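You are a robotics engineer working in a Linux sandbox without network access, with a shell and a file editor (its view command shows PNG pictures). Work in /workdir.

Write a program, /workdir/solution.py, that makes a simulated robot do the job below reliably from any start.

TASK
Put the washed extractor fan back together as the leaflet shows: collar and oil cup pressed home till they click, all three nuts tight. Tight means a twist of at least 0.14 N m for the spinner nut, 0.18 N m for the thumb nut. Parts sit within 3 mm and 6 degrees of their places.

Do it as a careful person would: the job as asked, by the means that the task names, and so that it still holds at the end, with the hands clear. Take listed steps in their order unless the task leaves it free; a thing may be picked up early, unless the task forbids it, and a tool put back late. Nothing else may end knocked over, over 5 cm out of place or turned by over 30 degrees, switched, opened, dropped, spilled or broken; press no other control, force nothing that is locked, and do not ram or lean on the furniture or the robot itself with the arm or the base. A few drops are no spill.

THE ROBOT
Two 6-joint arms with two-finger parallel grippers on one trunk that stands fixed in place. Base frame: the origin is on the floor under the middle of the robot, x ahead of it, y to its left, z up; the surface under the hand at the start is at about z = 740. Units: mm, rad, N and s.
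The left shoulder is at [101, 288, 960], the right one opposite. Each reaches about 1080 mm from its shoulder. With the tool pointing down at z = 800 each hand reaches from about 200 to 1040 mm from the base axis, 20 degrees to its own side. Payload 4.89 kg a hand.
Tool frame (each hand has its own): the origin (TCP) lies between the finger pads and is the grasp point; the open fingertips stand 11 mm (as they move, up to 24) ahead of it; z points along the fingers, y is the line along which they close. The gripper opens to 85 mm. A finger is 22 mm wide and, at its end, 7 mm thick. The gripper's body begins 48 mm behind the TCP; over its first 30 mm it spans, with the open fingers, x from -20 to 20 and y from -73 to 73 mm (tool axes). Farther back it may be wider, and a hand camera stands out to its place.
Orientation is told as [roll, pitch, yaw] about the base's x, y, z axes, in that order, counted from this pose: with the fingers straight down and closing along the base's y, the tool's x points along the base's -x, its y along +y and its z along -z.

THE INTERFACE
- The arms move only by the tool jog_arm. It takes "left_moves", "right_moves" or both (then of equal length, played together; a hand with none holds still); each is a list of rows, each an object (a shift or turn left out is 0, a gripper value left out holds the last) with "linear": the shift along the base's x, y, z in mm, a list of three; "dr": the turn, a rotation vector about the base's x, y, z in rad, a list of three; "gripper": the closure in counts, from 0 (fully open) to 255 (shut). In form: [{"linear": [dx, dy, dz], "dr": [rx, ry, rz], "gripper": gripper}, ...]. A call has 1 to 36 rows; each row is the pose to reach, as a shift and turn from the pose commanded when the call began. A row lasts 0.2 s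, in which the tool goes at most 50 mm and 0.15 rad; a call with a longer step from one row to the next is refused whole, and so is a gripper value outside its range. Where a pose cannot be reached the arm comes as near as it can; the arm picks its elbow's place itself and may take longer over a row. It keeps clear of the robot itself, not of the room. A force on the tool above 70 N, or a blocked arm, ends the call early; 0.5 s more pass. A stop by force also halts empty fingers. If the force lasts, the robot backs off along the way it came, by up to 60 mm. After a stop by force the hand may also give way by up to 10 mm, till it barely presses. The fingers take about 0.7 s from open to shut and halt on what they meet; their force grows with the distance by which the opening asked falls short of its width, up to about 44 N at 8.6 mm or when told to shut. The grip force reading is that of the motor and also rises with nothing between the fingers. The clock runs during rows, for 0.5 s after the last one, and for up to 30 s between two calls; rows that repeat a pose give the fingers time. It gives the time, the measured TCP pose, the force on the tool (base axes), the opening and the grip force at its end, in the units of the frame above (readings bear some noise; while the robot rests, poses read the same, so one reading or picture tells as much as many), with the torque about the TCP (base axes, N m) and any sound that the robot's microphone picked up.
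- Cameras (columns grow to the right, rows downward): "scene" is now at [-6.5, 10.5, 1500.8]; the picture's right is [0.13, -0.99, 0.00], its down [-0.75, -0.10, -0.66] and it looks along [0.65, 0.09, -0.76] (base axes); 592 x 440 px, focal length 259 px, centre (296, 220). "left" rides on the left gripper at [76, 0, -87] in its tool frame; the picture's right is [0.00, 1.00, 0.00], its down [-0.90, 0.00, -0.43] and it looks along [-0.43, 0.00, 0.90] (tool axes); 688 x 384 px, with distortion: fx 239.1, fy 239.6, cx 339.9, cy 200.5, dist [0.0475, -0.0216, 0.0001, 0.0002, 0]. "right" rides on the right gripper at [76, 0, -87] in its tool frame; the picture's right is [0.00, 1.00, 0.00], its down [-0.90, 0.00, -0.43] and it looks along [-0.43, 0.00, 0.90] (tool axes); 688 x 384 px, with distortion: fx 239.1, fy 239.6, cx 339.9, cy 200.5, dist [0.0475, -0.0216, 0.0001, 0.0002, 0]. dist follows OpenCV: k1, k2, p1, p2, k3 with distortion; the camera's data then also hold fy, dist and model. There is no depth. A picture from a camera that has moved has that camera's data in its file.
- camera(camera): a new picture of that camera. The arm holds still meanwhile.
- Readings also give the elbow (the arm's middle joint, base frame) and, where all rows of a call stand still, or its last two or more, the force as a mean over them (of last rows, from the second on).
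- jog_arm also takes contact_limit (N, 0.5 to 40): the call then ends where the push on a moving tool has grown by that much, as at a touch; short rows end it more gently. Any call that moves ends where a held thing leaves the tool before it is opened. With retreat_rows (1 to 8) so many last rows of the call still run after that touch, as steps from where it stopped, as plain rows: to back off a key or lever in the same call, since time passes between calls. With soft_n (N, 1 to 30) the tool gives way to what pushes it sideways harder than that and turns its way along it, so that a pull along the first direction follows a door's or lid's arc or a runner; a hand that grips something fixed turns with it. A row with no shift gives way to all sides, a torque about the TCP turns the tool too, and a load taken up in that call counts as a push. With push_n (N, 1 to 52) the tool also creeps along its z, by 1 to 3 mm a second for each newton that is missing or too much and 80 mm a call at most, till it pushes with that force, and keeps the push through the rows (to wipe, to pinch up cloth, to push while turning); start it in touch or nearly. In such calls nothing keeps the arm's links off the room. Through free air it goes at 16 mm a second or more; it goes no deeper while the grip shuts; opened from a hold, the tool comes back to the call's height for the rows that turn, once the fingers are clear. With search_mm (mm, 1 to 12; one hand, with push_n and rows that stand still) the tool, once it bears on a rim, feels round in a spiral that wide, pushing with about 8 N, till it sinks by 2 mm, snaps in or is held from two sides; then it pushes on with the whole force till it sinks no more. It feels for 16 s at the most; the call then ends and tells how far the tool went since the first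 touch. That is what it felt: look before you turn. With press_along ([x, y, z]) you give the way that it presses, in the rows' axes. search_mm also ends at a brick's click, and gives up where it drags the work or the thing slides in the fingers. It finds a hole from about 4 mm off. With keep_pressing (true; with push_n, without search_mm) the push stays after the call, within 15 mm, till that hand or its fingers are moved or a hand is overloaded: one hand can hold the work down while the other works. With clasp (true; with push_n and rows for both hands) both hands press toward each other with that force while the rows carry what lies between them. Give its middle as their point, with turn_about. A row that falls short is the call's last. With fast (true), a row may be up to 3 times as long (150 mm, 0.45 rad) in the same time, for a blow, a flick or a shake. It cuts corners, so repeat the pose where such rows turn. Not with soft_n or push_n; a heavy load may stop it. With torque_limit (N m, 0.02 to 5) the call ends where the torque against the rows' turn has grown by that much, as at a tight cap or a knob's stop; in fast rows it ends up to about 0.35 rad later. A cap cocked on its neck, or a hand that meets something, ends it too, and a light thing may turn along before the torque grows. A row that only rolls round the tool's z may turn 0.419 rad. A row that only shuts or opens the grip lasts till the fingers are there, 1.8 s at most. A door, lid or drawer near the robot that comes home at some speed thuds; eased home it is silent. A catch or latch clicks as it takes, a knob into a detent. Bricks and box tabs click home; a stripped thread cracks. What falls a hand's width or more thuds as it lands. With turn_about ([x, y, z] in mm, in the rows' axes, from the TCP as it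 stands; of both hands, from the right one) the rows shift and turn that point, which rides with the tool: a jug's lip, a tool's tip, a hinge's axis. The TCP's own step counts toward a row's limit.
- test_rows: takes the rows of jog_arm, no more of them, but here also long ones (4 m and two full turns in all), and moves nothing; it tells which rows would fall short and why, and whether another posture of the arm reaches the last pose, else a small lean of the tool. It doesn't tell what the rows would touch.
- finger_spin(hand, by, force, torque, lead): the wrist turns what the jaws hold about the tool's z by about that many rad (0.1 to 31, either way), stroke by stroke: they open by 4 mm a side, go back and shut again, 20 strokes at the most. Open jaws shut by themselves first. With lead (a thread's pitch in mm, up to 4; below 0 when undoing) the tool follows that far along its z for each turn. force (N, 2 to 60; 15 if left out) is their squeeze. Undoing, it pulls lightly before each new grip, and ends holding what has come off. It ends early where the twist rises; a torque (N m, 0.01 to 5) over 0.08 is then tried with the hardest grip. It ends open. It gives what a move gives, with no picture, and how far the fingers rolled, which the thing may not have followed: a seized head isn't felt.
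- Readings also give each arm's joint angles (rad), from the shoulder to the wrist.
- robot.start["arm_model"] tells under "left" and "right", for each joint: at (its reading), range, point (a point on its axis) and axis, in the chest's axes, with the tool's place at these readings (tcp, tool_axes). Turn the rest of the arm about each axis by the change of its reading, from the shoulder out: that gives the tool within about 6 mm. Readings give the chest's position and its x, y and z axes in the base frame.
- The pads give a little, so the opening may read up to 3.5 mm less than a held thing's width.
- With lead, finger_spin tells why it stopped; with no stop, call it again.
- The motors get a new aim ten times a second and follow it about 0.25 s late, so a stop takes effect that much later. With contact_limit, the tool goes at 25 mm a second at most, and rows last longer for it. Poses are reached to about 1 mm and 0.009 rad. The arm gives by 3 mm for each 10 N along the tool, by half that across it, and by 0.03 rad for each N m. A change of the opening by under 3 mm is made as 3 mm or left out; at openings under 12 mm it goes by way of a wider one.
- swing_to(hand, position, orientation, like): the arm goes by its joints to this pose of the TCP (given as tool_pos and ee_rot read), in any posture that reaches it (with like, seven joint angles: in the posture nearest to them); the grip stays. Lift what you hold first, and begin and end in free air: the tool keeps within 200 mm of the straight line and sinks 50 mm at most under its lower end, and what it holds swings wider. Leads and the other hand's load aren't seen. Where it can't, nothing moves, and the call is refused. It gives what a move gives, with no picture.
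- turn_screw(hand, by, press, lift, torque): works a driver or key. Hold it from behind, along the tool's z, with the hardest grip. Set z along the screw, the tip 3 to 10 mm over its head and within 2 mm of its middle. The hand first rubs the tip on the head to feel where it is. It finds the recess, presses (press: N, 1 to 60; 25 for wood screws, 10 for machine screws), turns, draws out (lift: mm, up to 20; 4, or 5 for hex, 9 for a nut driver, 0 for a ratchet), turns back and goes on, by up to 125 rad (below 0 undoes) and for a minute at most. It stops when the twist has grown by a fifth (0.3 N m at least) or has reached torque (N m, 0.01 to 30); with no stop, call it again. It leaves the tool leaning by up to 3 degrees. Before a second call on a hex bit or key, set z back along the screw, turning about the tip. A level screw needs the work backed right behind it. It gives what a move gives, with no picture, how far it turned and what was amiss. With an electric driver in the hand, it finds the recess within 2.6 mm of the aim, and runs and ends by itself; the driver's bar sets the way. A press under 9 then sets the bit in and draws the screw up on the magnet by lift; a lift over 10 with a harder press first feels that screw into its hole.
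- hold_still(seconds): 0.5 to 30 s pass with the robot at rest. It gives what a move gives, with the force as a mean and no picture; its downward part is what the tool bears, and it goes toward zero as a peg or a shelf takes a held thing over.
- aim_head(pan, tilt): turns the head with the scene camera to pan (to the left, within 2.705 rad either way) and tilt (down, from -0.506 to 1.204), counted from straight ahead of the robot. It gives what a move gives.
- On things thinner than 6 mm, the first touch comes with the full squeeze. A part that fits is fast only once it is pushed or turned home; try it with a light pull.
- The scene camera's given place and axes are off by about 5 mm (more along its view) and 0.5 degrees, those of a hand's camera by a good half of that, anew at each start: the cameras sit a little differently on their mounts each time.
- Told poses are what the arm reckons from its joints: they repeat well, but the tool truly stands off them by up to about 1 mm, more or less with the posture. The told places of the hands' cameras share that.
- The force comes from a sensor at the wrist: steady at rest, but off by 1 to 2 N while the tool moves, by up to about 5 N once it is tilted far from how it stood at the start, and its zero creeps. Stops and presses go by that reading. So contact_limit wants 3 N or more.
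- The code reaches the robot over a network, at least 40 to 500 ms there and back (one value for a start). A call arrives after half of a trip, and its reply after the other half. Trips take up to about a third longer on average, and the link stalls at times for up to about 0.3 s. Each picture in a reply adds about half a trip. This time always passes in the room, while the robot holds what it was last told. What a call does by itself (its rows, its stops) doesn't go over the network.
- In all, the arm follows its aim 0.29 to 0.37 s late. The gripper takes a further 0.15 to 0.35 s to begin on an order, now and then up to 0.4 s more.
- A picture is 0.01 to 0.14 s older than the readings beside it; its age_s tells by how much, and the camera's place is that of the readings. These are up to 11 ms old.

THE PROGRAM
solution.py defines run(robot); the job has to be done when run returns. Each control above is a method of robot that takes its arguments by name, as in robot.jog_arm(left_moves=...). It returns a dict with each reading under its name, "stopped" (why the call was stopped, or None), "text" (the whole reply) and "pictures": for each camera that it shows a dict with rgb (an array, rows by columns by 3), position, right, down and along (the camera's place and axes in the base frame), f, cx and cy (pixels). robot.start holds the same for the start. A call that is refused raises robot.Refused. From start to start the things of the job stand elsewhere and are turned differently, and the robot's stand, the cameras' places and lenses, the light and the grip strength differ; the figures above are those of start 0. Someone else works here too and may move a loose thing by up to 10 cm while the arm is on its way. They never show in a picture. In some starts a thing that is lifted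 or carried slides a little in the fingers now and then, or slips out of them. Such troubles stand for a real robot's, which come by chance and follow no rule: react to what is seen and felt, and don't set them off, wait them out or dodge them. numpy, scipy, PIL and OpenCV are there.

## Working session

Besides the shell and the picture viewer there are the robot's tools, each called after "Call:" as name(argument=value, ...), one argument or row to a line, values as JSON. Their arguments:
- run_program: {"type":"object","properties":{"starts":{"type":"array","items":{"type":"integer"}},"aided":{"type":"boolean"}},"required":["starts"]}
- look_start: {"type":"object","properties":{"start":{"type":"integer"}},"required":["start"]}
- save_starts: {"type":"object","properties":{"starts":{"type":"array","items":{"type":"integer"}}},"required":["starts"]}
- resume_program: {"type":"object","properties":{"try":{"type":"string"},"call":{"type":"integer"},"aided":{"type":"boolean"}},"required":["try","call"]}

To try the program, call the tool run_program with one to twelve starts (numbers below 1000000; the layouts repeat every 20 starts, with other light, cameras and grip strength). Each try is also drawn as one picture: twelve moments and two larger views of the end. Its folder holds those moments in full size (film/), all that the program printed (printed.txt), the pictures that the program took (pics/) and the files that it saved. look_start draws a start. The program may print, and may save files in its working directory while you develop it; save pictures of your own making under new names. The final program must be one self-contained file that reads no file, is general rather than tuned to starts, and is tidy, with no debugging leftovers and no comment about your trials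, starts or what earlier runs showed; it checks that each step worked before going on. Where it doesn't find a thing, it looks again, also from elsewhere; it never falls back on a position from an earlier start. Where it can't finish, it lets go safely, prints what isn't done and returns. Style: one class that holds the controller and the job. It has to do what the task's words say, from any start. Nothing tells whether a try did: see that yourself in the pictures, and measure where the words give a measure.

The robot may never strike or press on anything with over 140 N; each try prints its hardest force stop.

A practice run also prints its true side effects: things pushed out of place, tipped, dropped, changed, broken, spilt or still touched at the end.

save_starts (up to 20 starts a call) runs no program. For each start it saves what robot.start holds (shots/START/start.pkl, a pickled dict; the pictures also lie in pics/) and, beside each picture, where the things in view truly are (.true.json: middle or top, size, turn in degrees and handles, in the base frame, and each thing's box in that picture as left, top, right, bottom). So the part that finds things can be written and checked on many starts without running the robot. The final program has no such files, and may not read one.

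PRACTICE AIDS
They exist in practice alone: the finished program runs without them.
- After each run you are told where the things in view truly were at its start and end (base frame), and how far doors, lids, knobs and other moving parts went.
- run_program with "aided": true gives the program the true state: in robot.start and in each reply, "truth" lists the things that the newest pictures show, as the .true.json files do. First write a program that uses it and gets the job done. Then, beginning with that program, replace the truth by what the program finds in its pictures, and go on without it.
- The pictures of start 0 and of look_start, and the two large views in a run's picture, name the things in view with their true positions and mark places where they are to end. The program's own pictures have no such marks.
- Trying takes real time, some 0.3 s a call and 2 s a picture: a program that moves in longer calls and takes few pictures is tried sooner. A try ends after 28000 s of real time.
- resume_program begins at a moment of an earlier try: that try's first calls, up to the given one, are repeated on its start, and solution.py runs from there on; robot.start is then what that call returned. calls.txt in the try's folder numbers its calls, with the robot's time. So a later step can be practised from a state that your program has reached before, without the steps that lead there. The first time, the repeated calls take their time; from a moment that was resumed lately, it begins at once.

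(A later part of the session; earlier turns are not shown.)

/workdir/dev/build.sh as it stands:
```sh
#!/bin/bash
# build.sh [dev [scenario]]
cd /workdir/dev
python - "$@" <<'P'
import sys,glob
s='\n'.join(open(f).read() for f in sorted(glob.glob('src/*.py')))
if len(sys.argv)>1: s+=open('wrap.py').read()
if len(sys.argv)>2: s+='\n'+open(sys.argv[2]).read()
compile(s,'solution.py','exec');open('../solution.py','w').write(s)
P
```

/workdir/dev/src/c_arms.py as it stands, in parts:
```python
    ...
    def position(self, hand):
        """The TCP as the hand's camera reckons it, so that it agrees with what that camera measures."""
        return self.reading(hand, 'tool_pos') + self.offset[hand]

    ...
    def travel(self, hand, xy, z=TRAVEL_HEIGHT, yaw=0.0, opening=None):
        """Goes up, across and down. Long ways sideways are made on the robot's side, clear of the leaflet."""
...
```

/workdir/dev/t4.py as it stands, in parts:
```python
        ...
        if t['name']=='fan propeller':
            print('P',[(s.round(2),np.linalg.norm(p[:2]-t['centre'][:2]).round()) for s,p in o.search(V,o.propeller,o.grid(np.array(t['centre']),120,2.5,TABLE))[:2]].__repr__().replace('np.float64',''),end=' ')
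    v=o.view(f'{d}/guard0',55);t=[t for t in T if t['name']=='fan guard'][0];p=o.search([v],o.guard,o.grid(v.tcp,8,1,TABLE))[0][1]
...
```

```bash
cd /workdir/runs; tail -32 016_start0/log.txt | cut -c1-210; tail -12 016_start0/all.txt | cut -c1-200; echo; grep -n -m45 "" 016_start2/log.txt | sed -n 6,45p | cut -c1-230
```

```text
   #233 p57 take (left thumb nut [309.4 319.8 740.    0.    0.    0. ]) RAISED the left hand fell short of its aim
   #233 p57 fetch (thumb nut [-90. -90.]) RAISED the left hand fell short of its aim
   #235 p57 t651 recover (thumb nut) -> None 
   #239 p58 t654 measure_frame (left) -> view [646.2 122.  740.    0.    0.  263.2] 0.76 err [0.2 1. ] off [-0.4  0.5  0. ]
   #241 p59 t658 refine (view thumb nut) -> [309.8 319.3 740.    0.    0.    0. ] score 0.54 fr 0.00 intool [   0.1    0.8 -170.2] err [-0.2  0.3  0. ] yaw -57.0 tilt 0
   #241 p59 t658 spot (left thumb nut) -> [309.8 319.3 740.    0.    0.    0. ] 
   #242 p59 t658 grip_yaw (thumb nut) -> 0.00 
   #245 p60 t662 refine (view thumb nut) -> [309.6 319.5 740.    0.    0.    0. ] score 0.49 fr 0.00 intool [  0.1   0.  -54.7] err [-0.4  0.5  0. ] yaw -57.0 tilt 0
      #246 jog_arm t664 {'contact_limit': 6} [310.5, 320.0, 781.6] [-0.003, 0.005, -0.002] F [0.7, 0.3, 1.4] w 45.2 None None 
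   #246 p60 take (left thumb nut [309.8 319.3 740.    0.    0.    0. ]) RAISED the left hand fell short of its aim
   #246 p60 fetch (thumb nut [-90. -90.]) RAISED the left hand fell short of its aim
   #248 p60 t668 recover (thumb nut) -> None 
   #252 p61 t671 measure_frame (left) -> view [646.4 121.6 740.    0.    0.  263.2] 0.77 err [0.4 0.6] off [-0.3  0.3 -0.1]
   #254 p62 t674 refine (view thumb nut) -> [309.7 319.5 740.    0.    0.    0. ] score 0.55 fr 0.00 intool [   0.3   -1.  -170.7] err [-0.3  0.5  0. ] yaw -57.0 tilt 0
   #254 p62 t674 spot (left thumb nut) -> [309.7 319.5 740.    0.    0.    0. ] 
   #255 p62 t674 grip_yaw (thumb nut) -> 0.00 
   #258 p63 t678 refine (view thumb nut) -> [309.9 319.9 740.    0.    0.    0. ] score 0.52 fr 0.00 intool [  0.6   0.2 -56. ] err [-0.1  0.9  0. ] yaw -57.0 tilt 0
      #259 jog_arm t680 {'contact_limit': 6} [310.0, 319.3, 780.0] [-0.002, 0.0, -0.002] F [1.3, 0.1, 1.4] w 45.2 None None 
   #259 p63 take (left thumb nut [309.7 319.5 740.    0.    0.    0. ]) RAISED the left hand fell short of its aim
   #259 p63 fetch (thumb nut [-90. -90.]) RAISED the left hand fell short of its aim
   #261 p63 t684 recover (thumb nut) -> None 
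   #265 p64 t688 measure_frame (left) -> view [646.3 122.  740.    0.    0.  263.2] 0.78 err [0.3 1. ] off [-0.3  0.4 -0.2]
   #267 p65 t691 refine (view thumb nut) -> [309.9 319.5 740.    0.    0.    0. ] score 0.53 fr 0.00 intool [   0.6   -0.6 -170.3] err [-0.1  0.5  0. ] yaw -57.0 tilt 0
   #267 p65 t691 spot (left thumb nut) -> [309.9 319.5 740.    0.    0.    0. ] 
   #268 p65 t691 grip_yaw (thumb nut) -> 0.00 
   #271 p66 t695 refine (view thumb nut) -> [309.9 319.7 740.    0.    0.    0. ] score 0.52 fr 0.00 intool [  0.1   0.3 -55.7] err [-0.1  0.7  0. ] yaw -57.0 tilt 0
      #272 jog_arm t697 {'contact_limit': 6} [310.8, 319.0, 783.6] [0.0, 0.002, 0.0] F [0.9, 0.2, 1.7] w 45.2 None None 
   #272 p66 take (left thumb nut [309.9 319.5 740.    0.    0.    0. ]) RAISED the left hand fell short of its aim
   #272 p66 fetch (thumb nut [-90. -90.]) RAISED the left hand fell short of its aim
   #274 p66 t700 recover (thumb nut) -> None 
   #274 p66 install (thumb nut [-90. -90.]) RAISED the thumb nut could not be put on
cpu 32.140962944
256 jog_arm {}  [ 0.3 -1.3 -0.7] 676.0 left [310.6, 319.4, 909.6] [-0.002, 0.0, -0.002] [0.9, 0.7, 1.0] [-0.09, 0.11, 0.0] 45.2 None None
257 jog_arm {}  [  -0.6   -0.2 -114.1] 678.1 left [309.7, 318.9, 796.3] [-0.002, 0.0, -0.002] [0.9, 0.4, 1.0] [-0.05, 0.11, -0.02] 45.2 None None
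259 jog_arm {'contact_limit': 6}  [  0.6   0.2 -28.4] 680.3 left [310.0, 319.3, 780.0] [-0.002, 0.0, -0.002] [1.3, 0.1, 1.4] [0.0, 0.17, 0.02] 45.2 None None
260 jog_arm {}  [] 681.8 left [310.1, 319.2, 780.0] [0.007, 0.002, -0.002] [1.1, 0.3, 0.8] [-0.04, 0.14, 0.01] 42.4 None None
261 jog_arm {}  [  0.    0.  130.3] 684.1 left [309.7, 319.0, 909.8] [-0.002, -0.002, 0.0] [0.3, -0.1, 0.7] [0.02, 0.03, 0.0] 42.4 None None
264 jog_arm {}  [ 312.1 -198.2   35.5] 687.5 left [622.2, 120.6, 945.3] [0.002, 0.002, -0.002] [0.4, 0.3, 1.0] [-0.03, 0.06, -0.01] 85.1 None None
266 jog_arm {}  [-312.3  199.1  -35.1] 690.9 left [310.1, 319.7, 910.1] [0.0, 0.0, 0.0] [1.0, -0.3, 0.9] [0.06, 0.13, -0.02] 45.2 None None
269 jog_arm {}  [ 0.5 -0.5 -0.3] 692.6 left [310.2, 319.7, 910.3] [0.0, 0.002, 0.0] [0.7, -0.1, 1.0] [0.01, 0.08, -0.02] 45.2 None None
270 jog_arm {}  [   0.4   -0.5 -115. ] 694.8 left [310.3, 319.1, 795.8] [0.0, 0.002, 0.0] [0.0, -0.3, 1.7] [0.05, -0.01, 0.0] 45.2 None None
272 jog_arm {'contact_limit': 6}  [  0.    0.3 -28.2] 696.7 left [310.8, 319.0, 783.6] [0.0, 0.002, 0.0] [0.9, 0.2, 1.7] [-0.03, 0.12, 0.01] 45.2 None None
273 jog_arm {}  [] 698.2 left [310.8, 319.0, 783.6] [0.0, 0.002, 0.0] [1.0, 0.4, 1.8] [-0.05, 0.13, -0.01] 42.4 None None
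274 jog_arm {}  [  0.    0.  126.5] 700.5 left [310.4, 318.9, 910.3] [0.0, -0.004, 0.0] [0.9, 0.5, 0.8] [-0.06, 0.12, -0.01] 42.4 None None

6:   #35 p12 t77 refine (view collar) -> [759.4 -30.2 740.    0.    0.    0. ] score 0.68 fr 0.76 intool [   1.4   -0.5 -169.8] err [ 1.4 -1.2  0. ] yaw -73.0 tilt 0
7:   #35 p12 t77 spot (right collar) -> [759.4 -30.2 740.    0.    0.    0. ] 
8:   #36 p12 t77 grip_yaw (collar) -> 0.00 
9:   #39 p13 t81 refine (view collar) -> [759.4 -30.2 740.    0.    0.    0. ] score 0.69 fr 0.26 intool [ -0.1   0.  -47.6] err [ 1.4 -1.2  0. ] yaw -73.0 tilt 0
10:      #40 jog_arm t84 {'contact_limit': 6} [758.9, -29.1, 767.2] [0.0, 0.0, 0.0] F [-0.4, -0.4, 1.1] w 46.0 None None 
11:   #41 p14 t84 refine (view collar) -> [759.4 -30.4 740.    0.    0.    0. ] score 0.64 fr 0.09 intool [ -0.2  -0.3 -27.1] err [ 1.4 -1.4  0. ] yaw -73.0 tilt 0
12:   #43 p14 t86 take (right collar) -> True 
13:   #44 p14 t86 fetch (collar) -> right 
14:   #49 p15 t93 refine (view collar) -> [598.2  92.7 832.6   0.    0.    0. ] score 0.43 fr 0.78 intool [  0.8  -0.5 -26.5] err [ 2.2 -2.3 -0.4] yaw -73.0 tilt 0
15:   #51 p16 t94 refine (view collar) -> [597.5  94.9 832.9   0.    0.    0. ] score 0.44 fr 0.79 intool [  1.   -0.1 -26.5] err [ 2.5 -1.1 -0.1] yaw -73.0 tilt 0
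16:   #53 p17 t96 refine (view collar) -> [596.3  93.5 832.7   0.    0.    0. ] score 0.46 fr 0.78 intool [  0.8  -0.4 -26.5] err [ 2.3 -1.5 -0.3] yaw -73.0 tilt 0
17:   #55 p18 t97 refine (view collar) -> [597.4  93.8 832.8   0.    0.    0. ] score 0.47 fr 0.80 intool [  1.1  -0.4 -26.5] err [ 2.4 -1.2 -0.2] yaw -73.0 tilt 0
18:   #55 p18 t97 line_up (right collar 0.00) -> None 
19:      #56 jog_arm t99 {'contact_limit': 5} [596.5, 94.8, 842.3] [0.007, 0.004, 0.0] F [0.4, -0.1, -0.1] w 27.2 stopped in row 7 (right hand): touch None 
20:      #57 jog_arm t109 {'push_n': 10, 'search_mm': 5} [596.5, 94.6, 801.5] [0.009, 0.0, 0.002] F [0.3, 0.9, 1.9] w 27.2 stopped in row 12 (right hand): it sank and bears again, or is held from two sides None 
21:      #58 jog_arm t112 {'push_n': 2} [596.4, 94.6, 801.6] [0.009, 0.0, 0.002] F [0.2, 0.2, 1.4] w 27.2 None None 
22:   #58 p18 t112 lower (right collar) -> None foot 35.3
23:      #59 jog_arm t115 {'push_n': 32} [597.4, 94.9, 797.7] [0.003, -0.003, 0.002] F [-4.3, -4.6, 30.7] w 27.2 None None 
24:      #60 jog_arm t118 {'push_n': 2} [597.1, 94.7, 798.6] [0.009, 0.0, 0.001] F [-0.1, 0.2, 3.0] w 27.2 None None 
25:      #61 jog_arm t121 {'push_n': 38} [597.4, 94.9, 797.6] [0.004, -0.002, 0.002] F [-5.5, -5.5, 37.5] w 27.2 None None 
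26:      #62 jog_arm t124 {'push_n': 2} [597.2, 94.4, 797.9] [0.009, -0.003, 0.002] F [3.2, 0.6, 2.5] w 27.2 None None 
27:      #63 jog_arm t127 {'push_n': 44} [597.2, 94.6, 797.6] [0.003, -0.003, 0.002] F [-7.4, -7.0, 43.8] w 27.2 None None 
28:      #64 jog_arm t130 {'push_n': 2} [597.2, 94.4, 797.8] [0.009, -0.004, 0.002] F [3.5, 1.3, 0.7] w 27.2 None None 
29:   #64 p18 press_home (right collar) RAISED the collar did not click
30:   #64 p18 t130 grip_yaw (collar) -> 0.00 
31:      #69 jog_arm t139 {'contact_limit': 5} [759.5, -29.4, 763.7] [0.002, -0.005, 0.002] F [-0.1, -0.8, 3.6] w 27.2 None None 
32:   #71 p18 t143 set_down (right collar) -> None 
33:   #71 p18 t143 recover (collar) -> None 
34:   #76 p19 t147 measure_frame (right) -> view [595.9  93.3 740.    0.    0.  275.6] 0.80 err [ 0.9 -1.7] off [ 0.5 -1.1  0.1]
35:   #79 p20 t151 refine (view collar) -> [759.5 -30.4 740.    0.    0.    0. ] score 0.68 fr 0.79 intool [  -0.3   -0.2 -169.3] err [ 1.5 -1.4  0. ] yaw -75.0 tilt 0
36:   #79 p20 t151 spot (right collar) -> [759.5 -30.4 740.    0.    0.    0. ] 
37:   #80 p20 t151 grip_yaw (collar) -> 0.00 
38:   #83 p21 t156 refine (view collar) -> [759.5 -30.4 740.    0.    0.    0. ] score 0.69 fr 0.36 intool [  0.4  -0.  -47.4] err [ 1.5 -1.4  0. ] yaw -75.0 tilt 0
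39:      #84 jog_arm t158 {'contact_limit': 6} [758.6, -29.6, 766.9] [0.0, 0.0, 0.002] F [-0.1, -0.2, 1.1] w 46.0 None None 
40:   #85 p22 t158 refine (view collar) -> [759.3 -30.4 740.    0.    0.    0. ] score 0.66 fr 0.21 intool [  0.3   0.  -26.9] err [ 1.3 -1.4  0. ] yaw -75.0 tilt 0
41:   #87 p22 t162 take (right collar) -> True 
42:   #88 p22 t162 fetch (collar) -> right 
43:   #93 p23 t168 refine (view collar) -> [596.6  92.4 832.8   0.    0.    0. ] score 0.50 fr 0.77 intool [  0.6  -0.6 -26.5] err [ 2.6 -1.6 -0.2] yaw -75.0 tilt 0
44:   #95 p24 t170 refine (view collar) -> [596.4  93.4 832.6   0.    0.    0. ] score 0.47 fr 0.77 intool [  0.6  -0.4 -26.5] err [ 2.4 -1.6 -0.4] yaw -75.0 tilt 0
45:   #95 p24 t170 line_up (right collar 0.00) -> None 
```

```bash
cd /workdir/runs; grep -hE "seen_on|lower|tighten" 016_start*/log.txt | sed -E 's/^ *#[0-9]+ p[0-9]+ t[0-9]+ //; s/np.float64//; s/array//g; s/\((left|right) //' | sort | cut -c1-130 | awk '{printf "%s | ", $0} NR%2==0{print ""}'
```

```text
lower collar) -> None foot 35.0 | lower collar) -> None foot 35.1 | 
lower collar) -> None foot 35.2 | lower collar) -> None foot 35.3 | 
lower collar) -> None foot 35.4 | lower collar) -> None foot 35.6 | 
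lower collar) -> None foot 35.6 | lower guard) -> None foot 59.7 | 
lower guard) -> None foot 59.7 | lower guard) -> None foot 59.8 | 
lower guard) -> None foot 60.3 | lower guard) -> None foot 60.5 | 
lower guard) -> None foot 62.7 | lower oil cup) -> None foot 60.7 | 
lower oil cup) -> None foot 61.1 | lower oil cup) -> None foot 61.6 | 
lower oil cup) -> None foot 61.7 | lower oil cup) -> None foot 63.4 | 
lower oil cup) -> None foot 64.3 | lower propeller) -> None foot 45.7 | 
lower propeller) -> None foot 46.0 | lower propeller) -> None foot 46.0 | 
lower propeller) -> None foot 47.1 | lower propeller) -> None foot 47.3 | 
lower propeller) -> None foot 48.0 | lower spinner nut) -> None foot 81.3 | 
lower spinner nut) -> None foot 84.9 | lower spinner nut) -> None foot 85.7 | 
lower spinner nut) -> None foot 85.7 | lower spinner nut) -> None foot 85.8 | 
lower spinner nut) -> None foot 86.0 | lower thumb nut) -> None foot 71.1 | 
lower thumb nut) -> None foot 71.2 | lower thumb nut) -> None foot 71.4 | 
lower thumb nut) -> None foot 71.5 | lower thumb nut) -> None foot 71.7 | 
lower thumb nut) -> None foot 71.7 | lower thumb nut) -> None foot 71.7 | 
lower thumb nut) -> None foot 71.9 | lower thumb nut) -> None foot 72.0 | 
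lower thumb nut) -> None foot 72.0 | lower thumb nut) -> None foot 72.5 | 
seen_on collar) -> True ((0.6138744280011689), ([-1. ,  0.5, -1. ,  0. ,  0. , -0.1]), ([1.])) | seen_on collar) -> True ((0.6208239119144029), ([-0.5,  0.5, -1. ,  0. ,  0. , -4.6]), ([1.])) | 
seen_on collar) -> True ((0.6241041907089754), ([-0.5,  1. ,  0. ,  0. ,  0. , -4.8]), ([1.])) | seen_on collar) -> True ((0.6441111909999423), ([-1.5,  1. ,  4. ,  0. ,  0. , -4.8]), ([1.])) | 
seen_on collar) -> True ((0.6641096466966833), ([-1.5,  1. ,  3. ,  0. ,  0. , -4.9]), ([1.])) | seen_on collar) -> True ((0.6674483146428577), ([-1.5,  0.5,  4. ,  0. ,  0. , -0. ]), ([1.])) | 
seen_on guard) -> True ((0.8115584603095337), ([ 0.5,  0.5, -1. ,  0. ,  0. , -0.1]), ([1.])) | seen_on guard) -> True ((0.8741922632251674), ([ 0.5,  0.5,  0. ,  0. ,  0. , -4.8]), ([1.])) | 
seen_on guard) -> True ((0.883142432198537), ([ 0.5,  0. , -1. ,  0. ,  0. , -4.8]), ([1.])) | seen_on guard) -> True ((0.8837253010696473), ([ 0. ,  0. ,  0. ,  0. ,  0. , -4.9]), ([1.])) | 
seen_on guard) -> True ((0.8848575392875274), ([ 1. ,  0.5,  0. ,  0. ,  0. , -0. ]), ([1.])) | seen_on guard) -> True ((0.8916016132437518), ([ 1.5, -1. ,  0. ,  0. ,  0. , -4.6]), ([1.])) | 
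seen_on oil cup) -> True ((0.6445737920077232), ([ 0. , -0.5, -1. ,  0. ,  0. , -0.1]), ([1.])) | seen_on oil cup) -> True ((0.7027515339829757), ([ 0. ,  0.5, -1. ,  0. ,  0. , -4.9]), ([1.])) | 
seen_on oil cup) -> True ((0.7312578536467741), ([-1.,  0.,  2.,  0.,  0., -0.]), ([1.])) | seen_on oil cup) -> True ((0.7342900689732517), ([ 0. ,  0. , -1. ,  0. ,  0. , -4.8]), ([1.])) | 
seen_on oil cup) -> True ((0.7487682272322437), ([-1.5,  0. ,  3. ,  0. ,  0. , -4.6]), ([1.])) | seen_on oil cup) -> True ((0.7723763255113928), ([-1.5,  0.5,  2. ,  0. ,  0. , -4.8]), ([1.])) | 
seen_on propeller) -> True ((0.5463279467297842), ([ 0.5,  0. , -1. ,  0. ,  0. , -0. ]), ([0.9])) | seen_on propeller) -> True ((0.5592709357292558), ([ 0.5,  0.5, -1. ,  0. ,  0. , -4.6]), ([0.9])) | 
seen_on propeller) -> True ((0.5742302545016291), ([ 0. , -0.5, -1. ,  0. ,  0. , -0.1]), ([1.])) | seen_on propeller) -> True ((0.5762129404000148), ([ 1.5,  0. , -1. ,  0. ,  0. , -4.8]), ([1.])) | 
seen_on propeller) -> True ((0.5764105426307473), ([ 1. ,  0. , -1. ,  0. ,  0. , -4.8]), ([1.])) | seen_on propeller) -> True ((0.5975916622419567), ([ 1. ,  0. , -1. ,  0. ,  0. , -4.9]), ([1.])) | 
seen_on spinner nut) -> True ((0.6814317958915979), ([ 0.5,  0. , -1. ,  0. ,  0. , -0.1]), ([1.])) | seen_on spinner nut) -> True ((0.7104214512621461), ([ 0. , -1. , -1. ,  0. ,  0. , -4.9]), ([1.])) | 
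seen_on spinner nut) -> True ((0.7207457752551806), ([ 0. ,  0.5, -1. ,  0. ,  0. , -4.6]), ([1.])) | seen_on spinner nut) -> True ((0.7338770289614812), ([ 0. , -0.5, -1. ,  0. ,  0. , -4.8]), ([1.])) | 
seen_on spinner nut) -> True ((0.7408138579361597), ([-0.5,  0. , -1. ,  0. ,  0. , -4.8]), ([1.])) | seen_on spinner nut) -> True ((0.7444722155153994), ([ 0.5,  0. , -1. ,  0. ,  0. , -0. ]), ([1.])) | 
seen_on thumb nut) -> True ((0.42102004642316676), ([-1.5,  1.5, -1. ,  0. ,  0. , -0.1]), ([0.7])) | seen_on thumb nut) -> True ((0.4502074701674016), ([-1.5,  0.5,  4. ,  0. ,  0. , -4.8]), ([1.])) | 
seen_on thumb nut) -> True ((0.46831432515802596), ([-1.5, -0.5, -1. ,  0. ,  0. , -4.6]), ([1.])) | seen_on thumb nut) -> True ((0.48296942644530605), ([-1.5,  0.5,  4. ,  0. ,  0. , -4.9]), ([0.8])) | 
seen_on thumb nut) -> True ((0.4844174625650106), ([-1.5,  0.5,  3. ,  0. ,  0. , -4.9]), ([1.])) | seen_on thumb nut) -> True ((0.5036615287142232), ([-1.5,  0.5,  3. ,  0. ,  0. , -0.1]), ([1.])) | 
seen_on thumb nut) -> True ((0.5112305543428844), ([-1.5,  0.5,  3. ,  0. ,  0. , -0. ]), ([1.])) | seen_on thumb nut) -> True ((0.515213882836026), ([-1.5,  0.5,  5. ,  0. ,  0. , -4.8]), ([1.])) | 
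seen_on thumb nut) -> True ((0.5276043143504408), ([-1.5,  0. ,  2. ,  0. ,  0. , -4.8]), ([1.])) | seen_on thumb nut) -> True ((0.5283866448594012), ([-1.5, -1. ,  0. ,  0. ,  0. , -4.8]), ([1.])) | 
seen_on thumb nut) -> True ((0.5350903497503906), ([-1.5,  1. ,  3. ,  0. ,  0. , -0. ]), ([1.])) | tighten spinner nut) -> None foot 75.4 | 
tighten spinner nut) -> None foot 79.6 | tighten spinner nut) -> None foot 79.6 | 
tighten spinner nut) -> None foot 80.3 | tighten spinner nut) -> None foot 81.4 | 
tighten spinner nut) -> None foot 82.5 | tighten thumb nut) -> None foot 63.5 | 
tighten thumb nut) -> None foot 64.5 | tighten thumb nut) -> None foot 64.6 | 
tighten thumb nut) -> None foot 64.9 | tighten thumb nut) -> None foot 65.4 | 
tighten thumb nut) -> None foot 65.8 | tighten thumb nut) -> None foot 65.9 | 
tighten thumb nut) -> None foot 66.0 | tighten thumb nut) -> None foot 66.2 | 
tighten thumb nut) -> None foot 66.5 | tighten thumb nut) -> None foot 67.0 | 
```

```bash
cd /workdir/runs; f=$(grep -l "foot 81.3" 016_start*/log.txt); echo $f; grep -B14 -A8 "foot 81.3" $f | cut -c1-220; echo;  grep -B4 -E "lower.*foot (62.7|64.3|63.4|48.0|47.3)" 016_start*/log.txt | cut -c1-220; grep -A8 "lower (right collar" 016_start2/log.txt | tail -9 | cut -c1-200; grep -h "push_n': 32" 016_start*/log.txt | cut -c1-150
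```

```text
016_start2/log.txt
   #137 p31 t247 seen_on (right propeller) -> True (np.float64(0.5764105426307473), array([ 1. ,  0. , -1. ,  0. ,  0. , -4.8]), array([1.]))
   #137 p31 t247 install (propeller) -> None 
   #144 p32 t251 measure_frame (right) -> view [595.9  93.3 740.    0.    0.  275.7] 0.80 err [ 0.9 -1.7] off [ 0.5 -1.2 -0. ]
   #146 p33 t253 refine (view spinner nut) -> [427.6  87.6 740.    0.    0.    0. ] score 0.65 fr 0.36 intool [  -0.6   -0.1 -169.9] err [ 1.6 -1.4  0. ] yaw 75.0 tilt 0
   #146 p33 t253 spot (right spinner nut) -> [427.6  87.6 740.    0.    0.    0. ] 
   #147 p33 t253 grip_yaw (spinner nut) -> 0.00 
   #150 p34 t257 refine (view spinner nut) -> [427.2  87.8 740.    0.    0.    0. ] score 0.65 fr 0.00 intool [ -0.2   0.7 -60.9] err [ 1.2 -1.2  0. ] yaw 75.0 tilt 0
      #151 jog_arm t260 {'contact_limit': 6} [426.5, 88.3, 768.6] [0.005, 0.009, 0.002] F [-0.1, -0.5, 1.1] w 50.8 None None 
   #152 p35 t260 refine (view spinner nut) -> [427.   87.7 740.    0.    0.    0. ] score 0.67 fr 0.00 intool [  0.2   0.  -28.5] err [ 1.  -1.3  0. ] yaw 75.0 tilt 0
   #154 p35 t264 take (right spinner nut) -> True 
   #155 p35 t264 fetch (spinner nut) -> right 
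   #159 p36 t268 refine (view spinner nut) -> [596.1  93.1 833.1   0.    0.    0.5] score 0.55 fr 0.77 intool [  0.2  -0.3 -29.1] err [ 1.1 -0.9  0.1] yaw 75.5 tilt 0
   #159 p36 t268 line_up (right spinner nut 0.01) -> None 
      #160 jog_arm t270 {'contact_limit': 5} [595.6, 94.3, 850.5] [-0.004, 0.003, 0.002] F [-0.5, -0.4, 1.0] w 31.6 stopped in row 6 (right hand): touch None 
   #160 p36 t270 lower (right spinner nut) -> None foot 81.3
      #161 jog_arm t272 {'push_n': 5} [595.6, 94.3, 850.5] [-0.004, 0.003, 0.002] F [-1.0, -0.5, 5.1] w 31.6 None None 
      #162 finger_spin t341 {'by': 31, 'force': 15, 'torque': 0.21, 'lead': 1.25} [594.6, 94.2, 847.3] [0.003, -0.007, -2.086] F [0.3, -0.3, 0.7] w 48.0 None None 17.802
      #163 finger_spin t407 {'by': 31, 'force': 15, 'torque': 0.21, 'lead': 1.25} [594.9, 94.8, 844.7] [0.003, 0.009, -2.088] F [0.7, -0.2, 0.1] w 48.0 None None 15.708
      #164 finger_spin t444 {'by': 31, 'force': 15, 'torque': 0.21, 'lead': 1.25} [594.5, 94.3, 844.6] [-0.002, -0.019, 0.957] F [0.4, -0.4, 0.6] w 48.0 the twist at the wrist rose to the torque asked for snap 4.067
   #164 p36 t444 tighten (right spinner nut) -> None foot 75.4
   #169 p37 t450 seen_on (right spinner nut) -> True (np.float64(0.7338770289614812), array([ 0. , -0.5, -1. ,  0. ,  0. , -4.8]), array([1.]))
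   #169 p37 t450 install (spinner nut) -> None 
   #174 p38 t453 measure_frame (right) -> view [595.7  93.2 740.    0.    0.  275.7] 0.79 err [ 0.7 -0.8] off [ 0.7 -1.1  0.1]

016_start0/log.txt-   #174 p43 t420 refine (view guard) -> [646.3 122.3 822.9   0.    0.   87.9] score 0.70 fr 0.66 intool [ -0.3  -0.3 -77.8] err [-1.7  0.3  2.9] yaw -0.1 tilt 0
016_start0/log.txt-   #176 p44 t421 refine (view guard) -> [646.5 122.1 823.3   0.    0.   83. ] score 0.70 fr 0.65 intool [ -0.3  -0.3 -77.8] err [-1.5  1.1  3.3] yaw -0.0 tilt 0
016_start0/log.txt-   #176 p44 t421 line_up (left guard 1.56) -> None 
016_start0/log.txt-      #177 jog_arm t424 {'contact_limit': 5} [646.9, 121.4, 880.5] [0.0, 0.001, -0.187] F [0.5, 0.1, 1.0] w 44.1 stopped in row 8 (left hand): touch None 
016_start0/log.txt:   #177 p44 t424 lower (left guard) -> None foot 62.7
--
016_start2/log.txt-   #185 p41 t467 fetch (oil cup) -> right 
016_start2/log.txt-   #189 p42 t474 refine (view oil cup) -> [518.   -2.2 812.    0.    0.   -0.1] score 0.68 fr 0.72 intool [  0.4  -0.1 -37.4] err [ 2.  -1.2  0. ] yaw 36.9 tilt 0
016_start2/log.txt-   #189 p42 t474 line_up (right oil cup -0.00) -> None 
016_start2/log.txt-      #190 jog_arm t476 {'contact_limit': 5} [517.2, -0.9, 841.1] [-0.004, 0.005, 0.0] F [0.6, 0.1, -0.3] w 29.6 stopped in row 5 (right hand): touch None 
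016_start2/log.txt:   #190 p42 t476 lower (right oil cup) -> None foot 63.4
--
016_start3/log.txt-   #93 p26 t196 refine (view propeller) -> [635.6  54.3 833.4   0.    0.    0. ] score 0.58 fr 0.74 intool [  0.    0.1 -42.9] err [-1.4 -2.7  0.4] yaw 29.0 tilt 0
016_start3/log.txt-   #95 p27 t198 refine (view propeller) -> [636.   53.  833.1   0.    0.   -0.1] score 0.59 fr 0.75 intool [  0.3   0.2 -42.9] err [-1.  -3.   0.1] yaw 28.9 tilt 0
016_start3/log.txt-   #96 p27 t200 line_up (right propeller 0.00) -> None 
016_start3/log.txt-      #97 jog_arm t204 {'contact_limit': 5} [634.5, 53.3, 830.3] [0.0, 0.002, -0.004] F [-0.2, -0.3, -0.3] w 40.0 stopped in row 14 (right hand): touch None 
016_start3/log.txt:   #97 p27 t204 lower (right propeller) -> None foot 47.3
--
016_start4/log.txt-   #74 p21 t144 fetch (propeller) -> right 
016_start4/log.txt-   #79 p22 t152 refine (view propeller) -> [729.4  56.1 832.6   0.    0.    0.4] score 0.53 fr 0.67 intool [ -0.5  -0.2 -42.9] err [-3.6  0.1  1.6] yaw -86.6 tilt 1
016_start4/log.txt-   #79 p22 t152 line_up (right propeller 0.01) -> None 
016_start4/log.txt-      #80 jog_arm t156 {'contact_limit': 5} [730.0, 57.6, 830.9] [-0.002, 0.005, 0.002] F [-0.1, -0.2, 0.6] w 40.0 stopped in row 14 (right hand): touch None 
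016_start4/log.txt:   #80 p22 t156 lower (right propeller) -> None foot 48.0
--
016_start5/log.txt-   #139 p37 t414 fetch (oil cup) -> right 
016_start5/log.txt-   #144 p38 t423 refine (view oil cup) -> [865.2  -9.2 813.1   0.    0.  -10.3] score 0.64 fr 0.71 intool [  0.1   0.  -37.4] err [ 2.2 -0.2  0.1] yaw -72.3 tilt 0
016_start5/log.txt-   #144 p38 t423 line_up (right oil cup -0.18) -> None 
016_start5/log.txt-      #145 jog_arm t425 {'contact_limit': 5} [865.1, -10.2, 841.4] [0.002, 0.003, 0.002] F [-0.7, -0.3, -0.1] w 30.1 stopped in row 5 (right hand): touch None 
016_start5/log.txt:   #145 p38 t425 lower (right oil cup) -> None foot 64.3
   #98 p24 t187 lower (right collar) -> None foot 35.0
      #99 jog_arm t190 {'push_n': 32} [597.0, 94.3, 797.6] [0.003, -0.002, 0.002] F [-4.4, -4.9, 31.7] w 26.8 None None 
      #100 jog_arm t193 {'push_n': 2} [597.0, 94.2, 798.3] [0.01, 0.0, 0.002] F [0.0, -0.5, 3.6] w 26.8 None None 
      #101 jog_arm t196 {'push_n': 38} [597.1, 94.7, 797.6] [0.004, -0.002, 0.0] F [-6.0, -6.0, 37.2] w 26.8 None None 
      #102 jog_arm t199 {'push_n': 2} [597.1, 94.2, 798.5] [0.01, 0.0, 0.002] F [0.4, -0.2, 1.1] w 26.8 None None 
      #103 jog_arm t202 {'push_n': 44} [597.2, 94.4, 797.5] [0.003, -0.004, 0.0] F [-7.3, -7.2, 43.1] w 27.2 None snap 
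      #104 jog_arm t205 {'push_n': 2} [597.1, 94.2, 798.3] [0.01, 0.0, 0.002] F [-0.1, -0.3, 3.3] w 27.2 None pop 
   #104 p24 t205 press_home (right collar) -> None 
   #109 p25 t212 seen_on (right collar) -> True (np.float64(0.6241041907089754), array([-0.5,  1. ,  0. ,  0. ,  0. , -4.8]), array([1.]))
      #50 jog_arm t103 {'push_n': 32} [647.9, 122.1, 798.4] [0.0, -0.008, 0.009] F [-5.7, -6.0, 32.8] w 27.2 None snap 
      #55 jog_arm t115 {'push_n': 32} [644.3, -16.1, 797.8] [0.007, -0.01, 0.005] F [-8.6, -4.5, 31.5] w 27.3 None snap 
      #59 jog_arm t115 {'push_n': 32} [597.4, 94.9, 797.7] [0.003, -0.003, 0.002] F [-4.3, -4.6, 30.7] w 27.2 None None 
      #99 jog_arm t190 {'push_n': 32} [597.0, 94.3, 797.6] [0.003, -0.002, 0.002] F [-4.4, -4.9, 31.7] w 26.8 None None 
      #59 jog_arm t139 {'push_n': 32} [635.5, 53.2, 797.4] [0.01, -0.01, 0.002] F [-5.9, -4.9, 30.0] w 28.2 None None 
      #51 jog_arm t114 {'push_n': 32} [731.4, 57.6, 797.3] [0.002, 0.002, 0.004] F [-4.6, -4.0, 31.5] w 26.6 None snap 
      #57 jog_arm t122 {'push_n': 32} [777.5, 75.0, 797.9] [-0.002, 0.002, 0.0] F [-6.4, -4.2, 29.6] w 27.2 None snap 
```

```bash
cd /workdir/dev && cat > sc2.py <<'E'
def _scenario(j,spy):
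    r=spy.r
    j.travel('right',(480,-520),1000)
    j.travel('left',(400,300),1000)
    p=j.position('left')
    print(r.test_rows(left_moves=[{'linear':(np.array([310,319,767.])-p).tolist()}])['text'])
    for z in (765,910):
        print(z)
        for x in range(200,381,30):
            print(x,''.join('.' if 'fall short' not in r.test_rows(left_moves=[{'linear':(np.array([x,y,z])-p).tolist()}])['text'] else 'X' for y in range(-300,521,60)))
    raise SystemExit
E
./build.sh dev sc2.py
```

```text
(no output)
```

Call:
run_program(
  starts=[0],
  aided=true,
)

```text
start 0: the program ran to its end; ended at 31 s after 199 calls; force stops 0; side effects: none; picture: runs/017_start0/film.png
truly, at the start (base frame, mm): fan frame middle [647.0, 122.0, 785.0], turned -97.0 degrees; fan propeller middle [674.0, -232.0, 756.0], turned -38.0 degrees; fan guard middle [757.0, 420.0, 774.0], turned 107.0 degrees; shaft collar middle [673.0, -85.0, 746.0], turned 141.0 degrees; spinner nut middle [546.0, -89.0, 753.0], turned 32.0 degrees; oil cup middle [434.0, 109.0, 755.0], turned 35.0 degrees; thumb nut middle [480.0, 244.0, 750.0], turned 180.0 degrees; thumb nut middle [409.0, 314.0, 750.0], turned 56.0 degrees; brass nut middle [507.0, 610.0, 749.0], turned -90.0 degrees; brass nut middle [587.0, 610.0, 749.0], turned -90.0 degrees; leaflet middle [893.0, 54.0, 873.0], turned -89.0 degrees; cross bar middle [547.0, 680.0, 748.0], turned 0.0 degrees
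truly, at the end (base frame, mm): fan frame middle [647.0, 122.0, 785.0], turned -97.0 degrees; fan propeller middle [674.0, -232.0, 756.0], turned -38.0 degrees; fan guard middle [757.0, 420.0, 774.0], turned 107.0 degrees; shaft collar middle [673.0, -85.0, 746.0], turned 141.0 degrees; spinner nut middle [546.0, -89.0, 753.0], turned 32.0 degrees; oil cup middle [434.0, 109.0, 755.0], turned 35.0 degrees; thumb nut middle [480.0, 244.0, 750.0], turned 180.0 degrees; thumb nut middle [409.0, 314.0, 750.0], turned 56.0 degrees; fish cake dish middle [512.0, -560.0, 758.0], turned 30.0 degrees; omelette dish middle [512.0, -475.0, 758.0], turned 110.0 degrees; bean dish middle [597.0, -560.0, 758.0], turned -90.0 degrees; roe dish middle [597.0, -475.0, 758.0], turned -130.0 degrees; chestnut dish middle [512.0, -390.0, 758.0], turned -50.0 degrees; lotus root dish middle [597.0, -390.0, 758.0], turned -170.0 degrees; kelp dish middle [682.0, -560.0, 758.0], turned 150.0 degrees; pea dish middle [682.0, -475.0, 758.0], turned -10.0 degrees
left hand would fall short: row 1 (row 1: the arm would meet the robot's body; short by 7.0 mm and 0.0 rad; no clear posture reaches the last pose from here; it does with the tool turned by [-0.192, 0.192, 0.0] rad about the base axes)
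765
200 XX.......XXXXX
230 XX.......XXXXX
260 .........XXXXX
290 ..........XXXX
320 ...........XXX
350 ..............
380 ..............
910
200 XXX.......XXXX
230 XX........XXXX
260 XX..........X.
290 XX............
320 ..............
350 ..............
380 ..............
```

```bash
cd /workdir/runs; for f in 016_start*/log.txt; do grep finger_spin $f | awk '{printf "%s%s ", $NF, ($0 ~ /twist/ ? "T|" : "")}'; echo; done; grep -hE "(snap|pop|click|thud|crack)" 016_start*/log.txt | sed -E 's/^ *#[0-9]+ //; s/\[.*\] w//' | cut -c1-150 | awk '{$2="";print}' | sort | uniq -c; grep -h "refine" 016_start*/log.txt | awk '{for(i=1;i<=NF;i++) if($i=="fr") print $(i+1), $0}' | grep -E " 8[1-3][0-9]\.[0-9]* +0\." | sort -n | head -8 | cut -c1-150; for f in 016_start*/log.txt; do grep -E "take.*False" $f; done; grep -c . 016_start*/log.txt
```

```text
17.802 15.708 4.084T| 18.675 15.708 3.648T| 
17.977 15.708 3.526T| 18.675 15.708 3.508T| 19.024 15.708 3.159T| 
17.802 15.708 4.067T| 18.675 15.708 3.526T| 18.5 15.708 3.63T| 
17.802 15.708 3.979T| 18.675 15.708 3.543T| 18.675 15.708 3.526T| 
17.977 15.708 3.962T| 18.675 15.708 3.526T| 18.675 15.708 3.613T| 
17.977 15.708 3.944T| 18.5 15.708 3.508T| 18.85 15.708 3.159T| 
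      1 finger_spin  {'by': 31, 'force': 15, 'torque': 0.21, 'lead': 1.25} 47.9 the twist at the wrist rose to the torque asked for snap 3.962
      1 finger_spin  {'by': 31, 'force': 15, 'torque': 0.21, 'lead': 1.25} 48.0 the twist at the wrist rose to the torque asked for snap 4.067
      1 finger_spin  {'by': 31, 'force': 15, 'torque': 0.21, 'lead': 1.25} 49.3 the twist at the wrist rose to the torque asked for snap 3.979
      1 jog_arm  {'push_n': 22} 29.4 None snap
      1 jog_arm  {'push_n': 22} 29.5 None snap
      2 jog_arm  {'push_n': 22} 29.6 None snap
      2 jog_arm  {'push_n': 22} 30.1 None snap
      1 jog_arm  {'push_n': 2} 26.6 None pop
      1 jog_arm  {'push_n': 2} 27.2 None pop
      1 jog_arm  {'push_n': 2} 28.2 None pop
      1 jog_arm  {'push_n': 32} 26.6 None snap
      2 jog_arm  {'push_n': 32} 27.2 None snap
      1 jog_arm  {'push_n': 32} 27.3 None snap
      1 jog_arm  {'push_n': 44} 27.2 None snap
      1 jog_arm  {'push_n': 44} 28.2 None snap
      1 p18  (right collar) RAISED the collar did not click
0.44    #256 p63 t782 refine (view thumb nut) -> [530.4 127.2 822.9   0.    0.    0. ] score 0.40 fr 0.44 intool [  0.8   0.2 -27.5] err [ 1.4  0.2 -0
0.47    #254 p62 t780 refine (view thumb nut) -> [531.4 127.3 822.8   0.    0.    0. ] score 0.44 fr 0.47 intool [  0.8   0.2 -27.5] err [ 1.4  0.3 -0
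0.50    #239 p60 t726 refine (view thumb nut) -> [687.6 -16.  822.9   0.    0.    0. ] score 0.41 fr 0.50 intool [  0.8  -0.4 -27.5] err [ 0.6  0.  -0
0.51    #282 p63 t753 refine (view thumb nut) -> [496.2 175.9 822.    0.    0.    0. ] score 0.32 fr 0.51 intool [ -0.2   0.5 -27.5] err [0.2 0.9 0. ]
0.52    #237 p59 t724 refine (view thumb nut) -> [688.4 -15.6 822.5   0.    0.    0. ] score 0.37 fr 0.52 intool [  0.8  -0.4 -27.5] err [0.4 0.4 0.5]
0.52    #244 p62 t705 refine (view thumb nut) -> [629.9 135.1 822.5   0.    0.    0. ] score 0.31 fr 0.52 intool [  0.   -0.2 -27.5] err [ 0.9 -0.9 -0
0.53    #242 p61 t703 refine (view thumb nut) -> [629.7 135.1 822.6   0.    0.    0. ] score 0.30 fr 0.53 intool [ -0.2  -0.2 -27.5] err [ 0.7 -0.9 -0
0.53    #248 p64 t708 refine (view thumb nut) -> [630.8 136.2 822.6   0.    0.    0. ] score 0.30 fr 0.53 intool [ -0.   -0.2 -27.5] err [ 0.8 -0.8 -0
   #225 p55 t638 take (left thumb nut) -> False 
   #113 p31 t226 take (right spinner nut) -> False 
016_start0/log.txt:159
016_start1/log.txt:140
016_start2/log.txt:170
016_start3/log.txt:152
016_start4/log.txt:146
016_start5/log.txt:144
```

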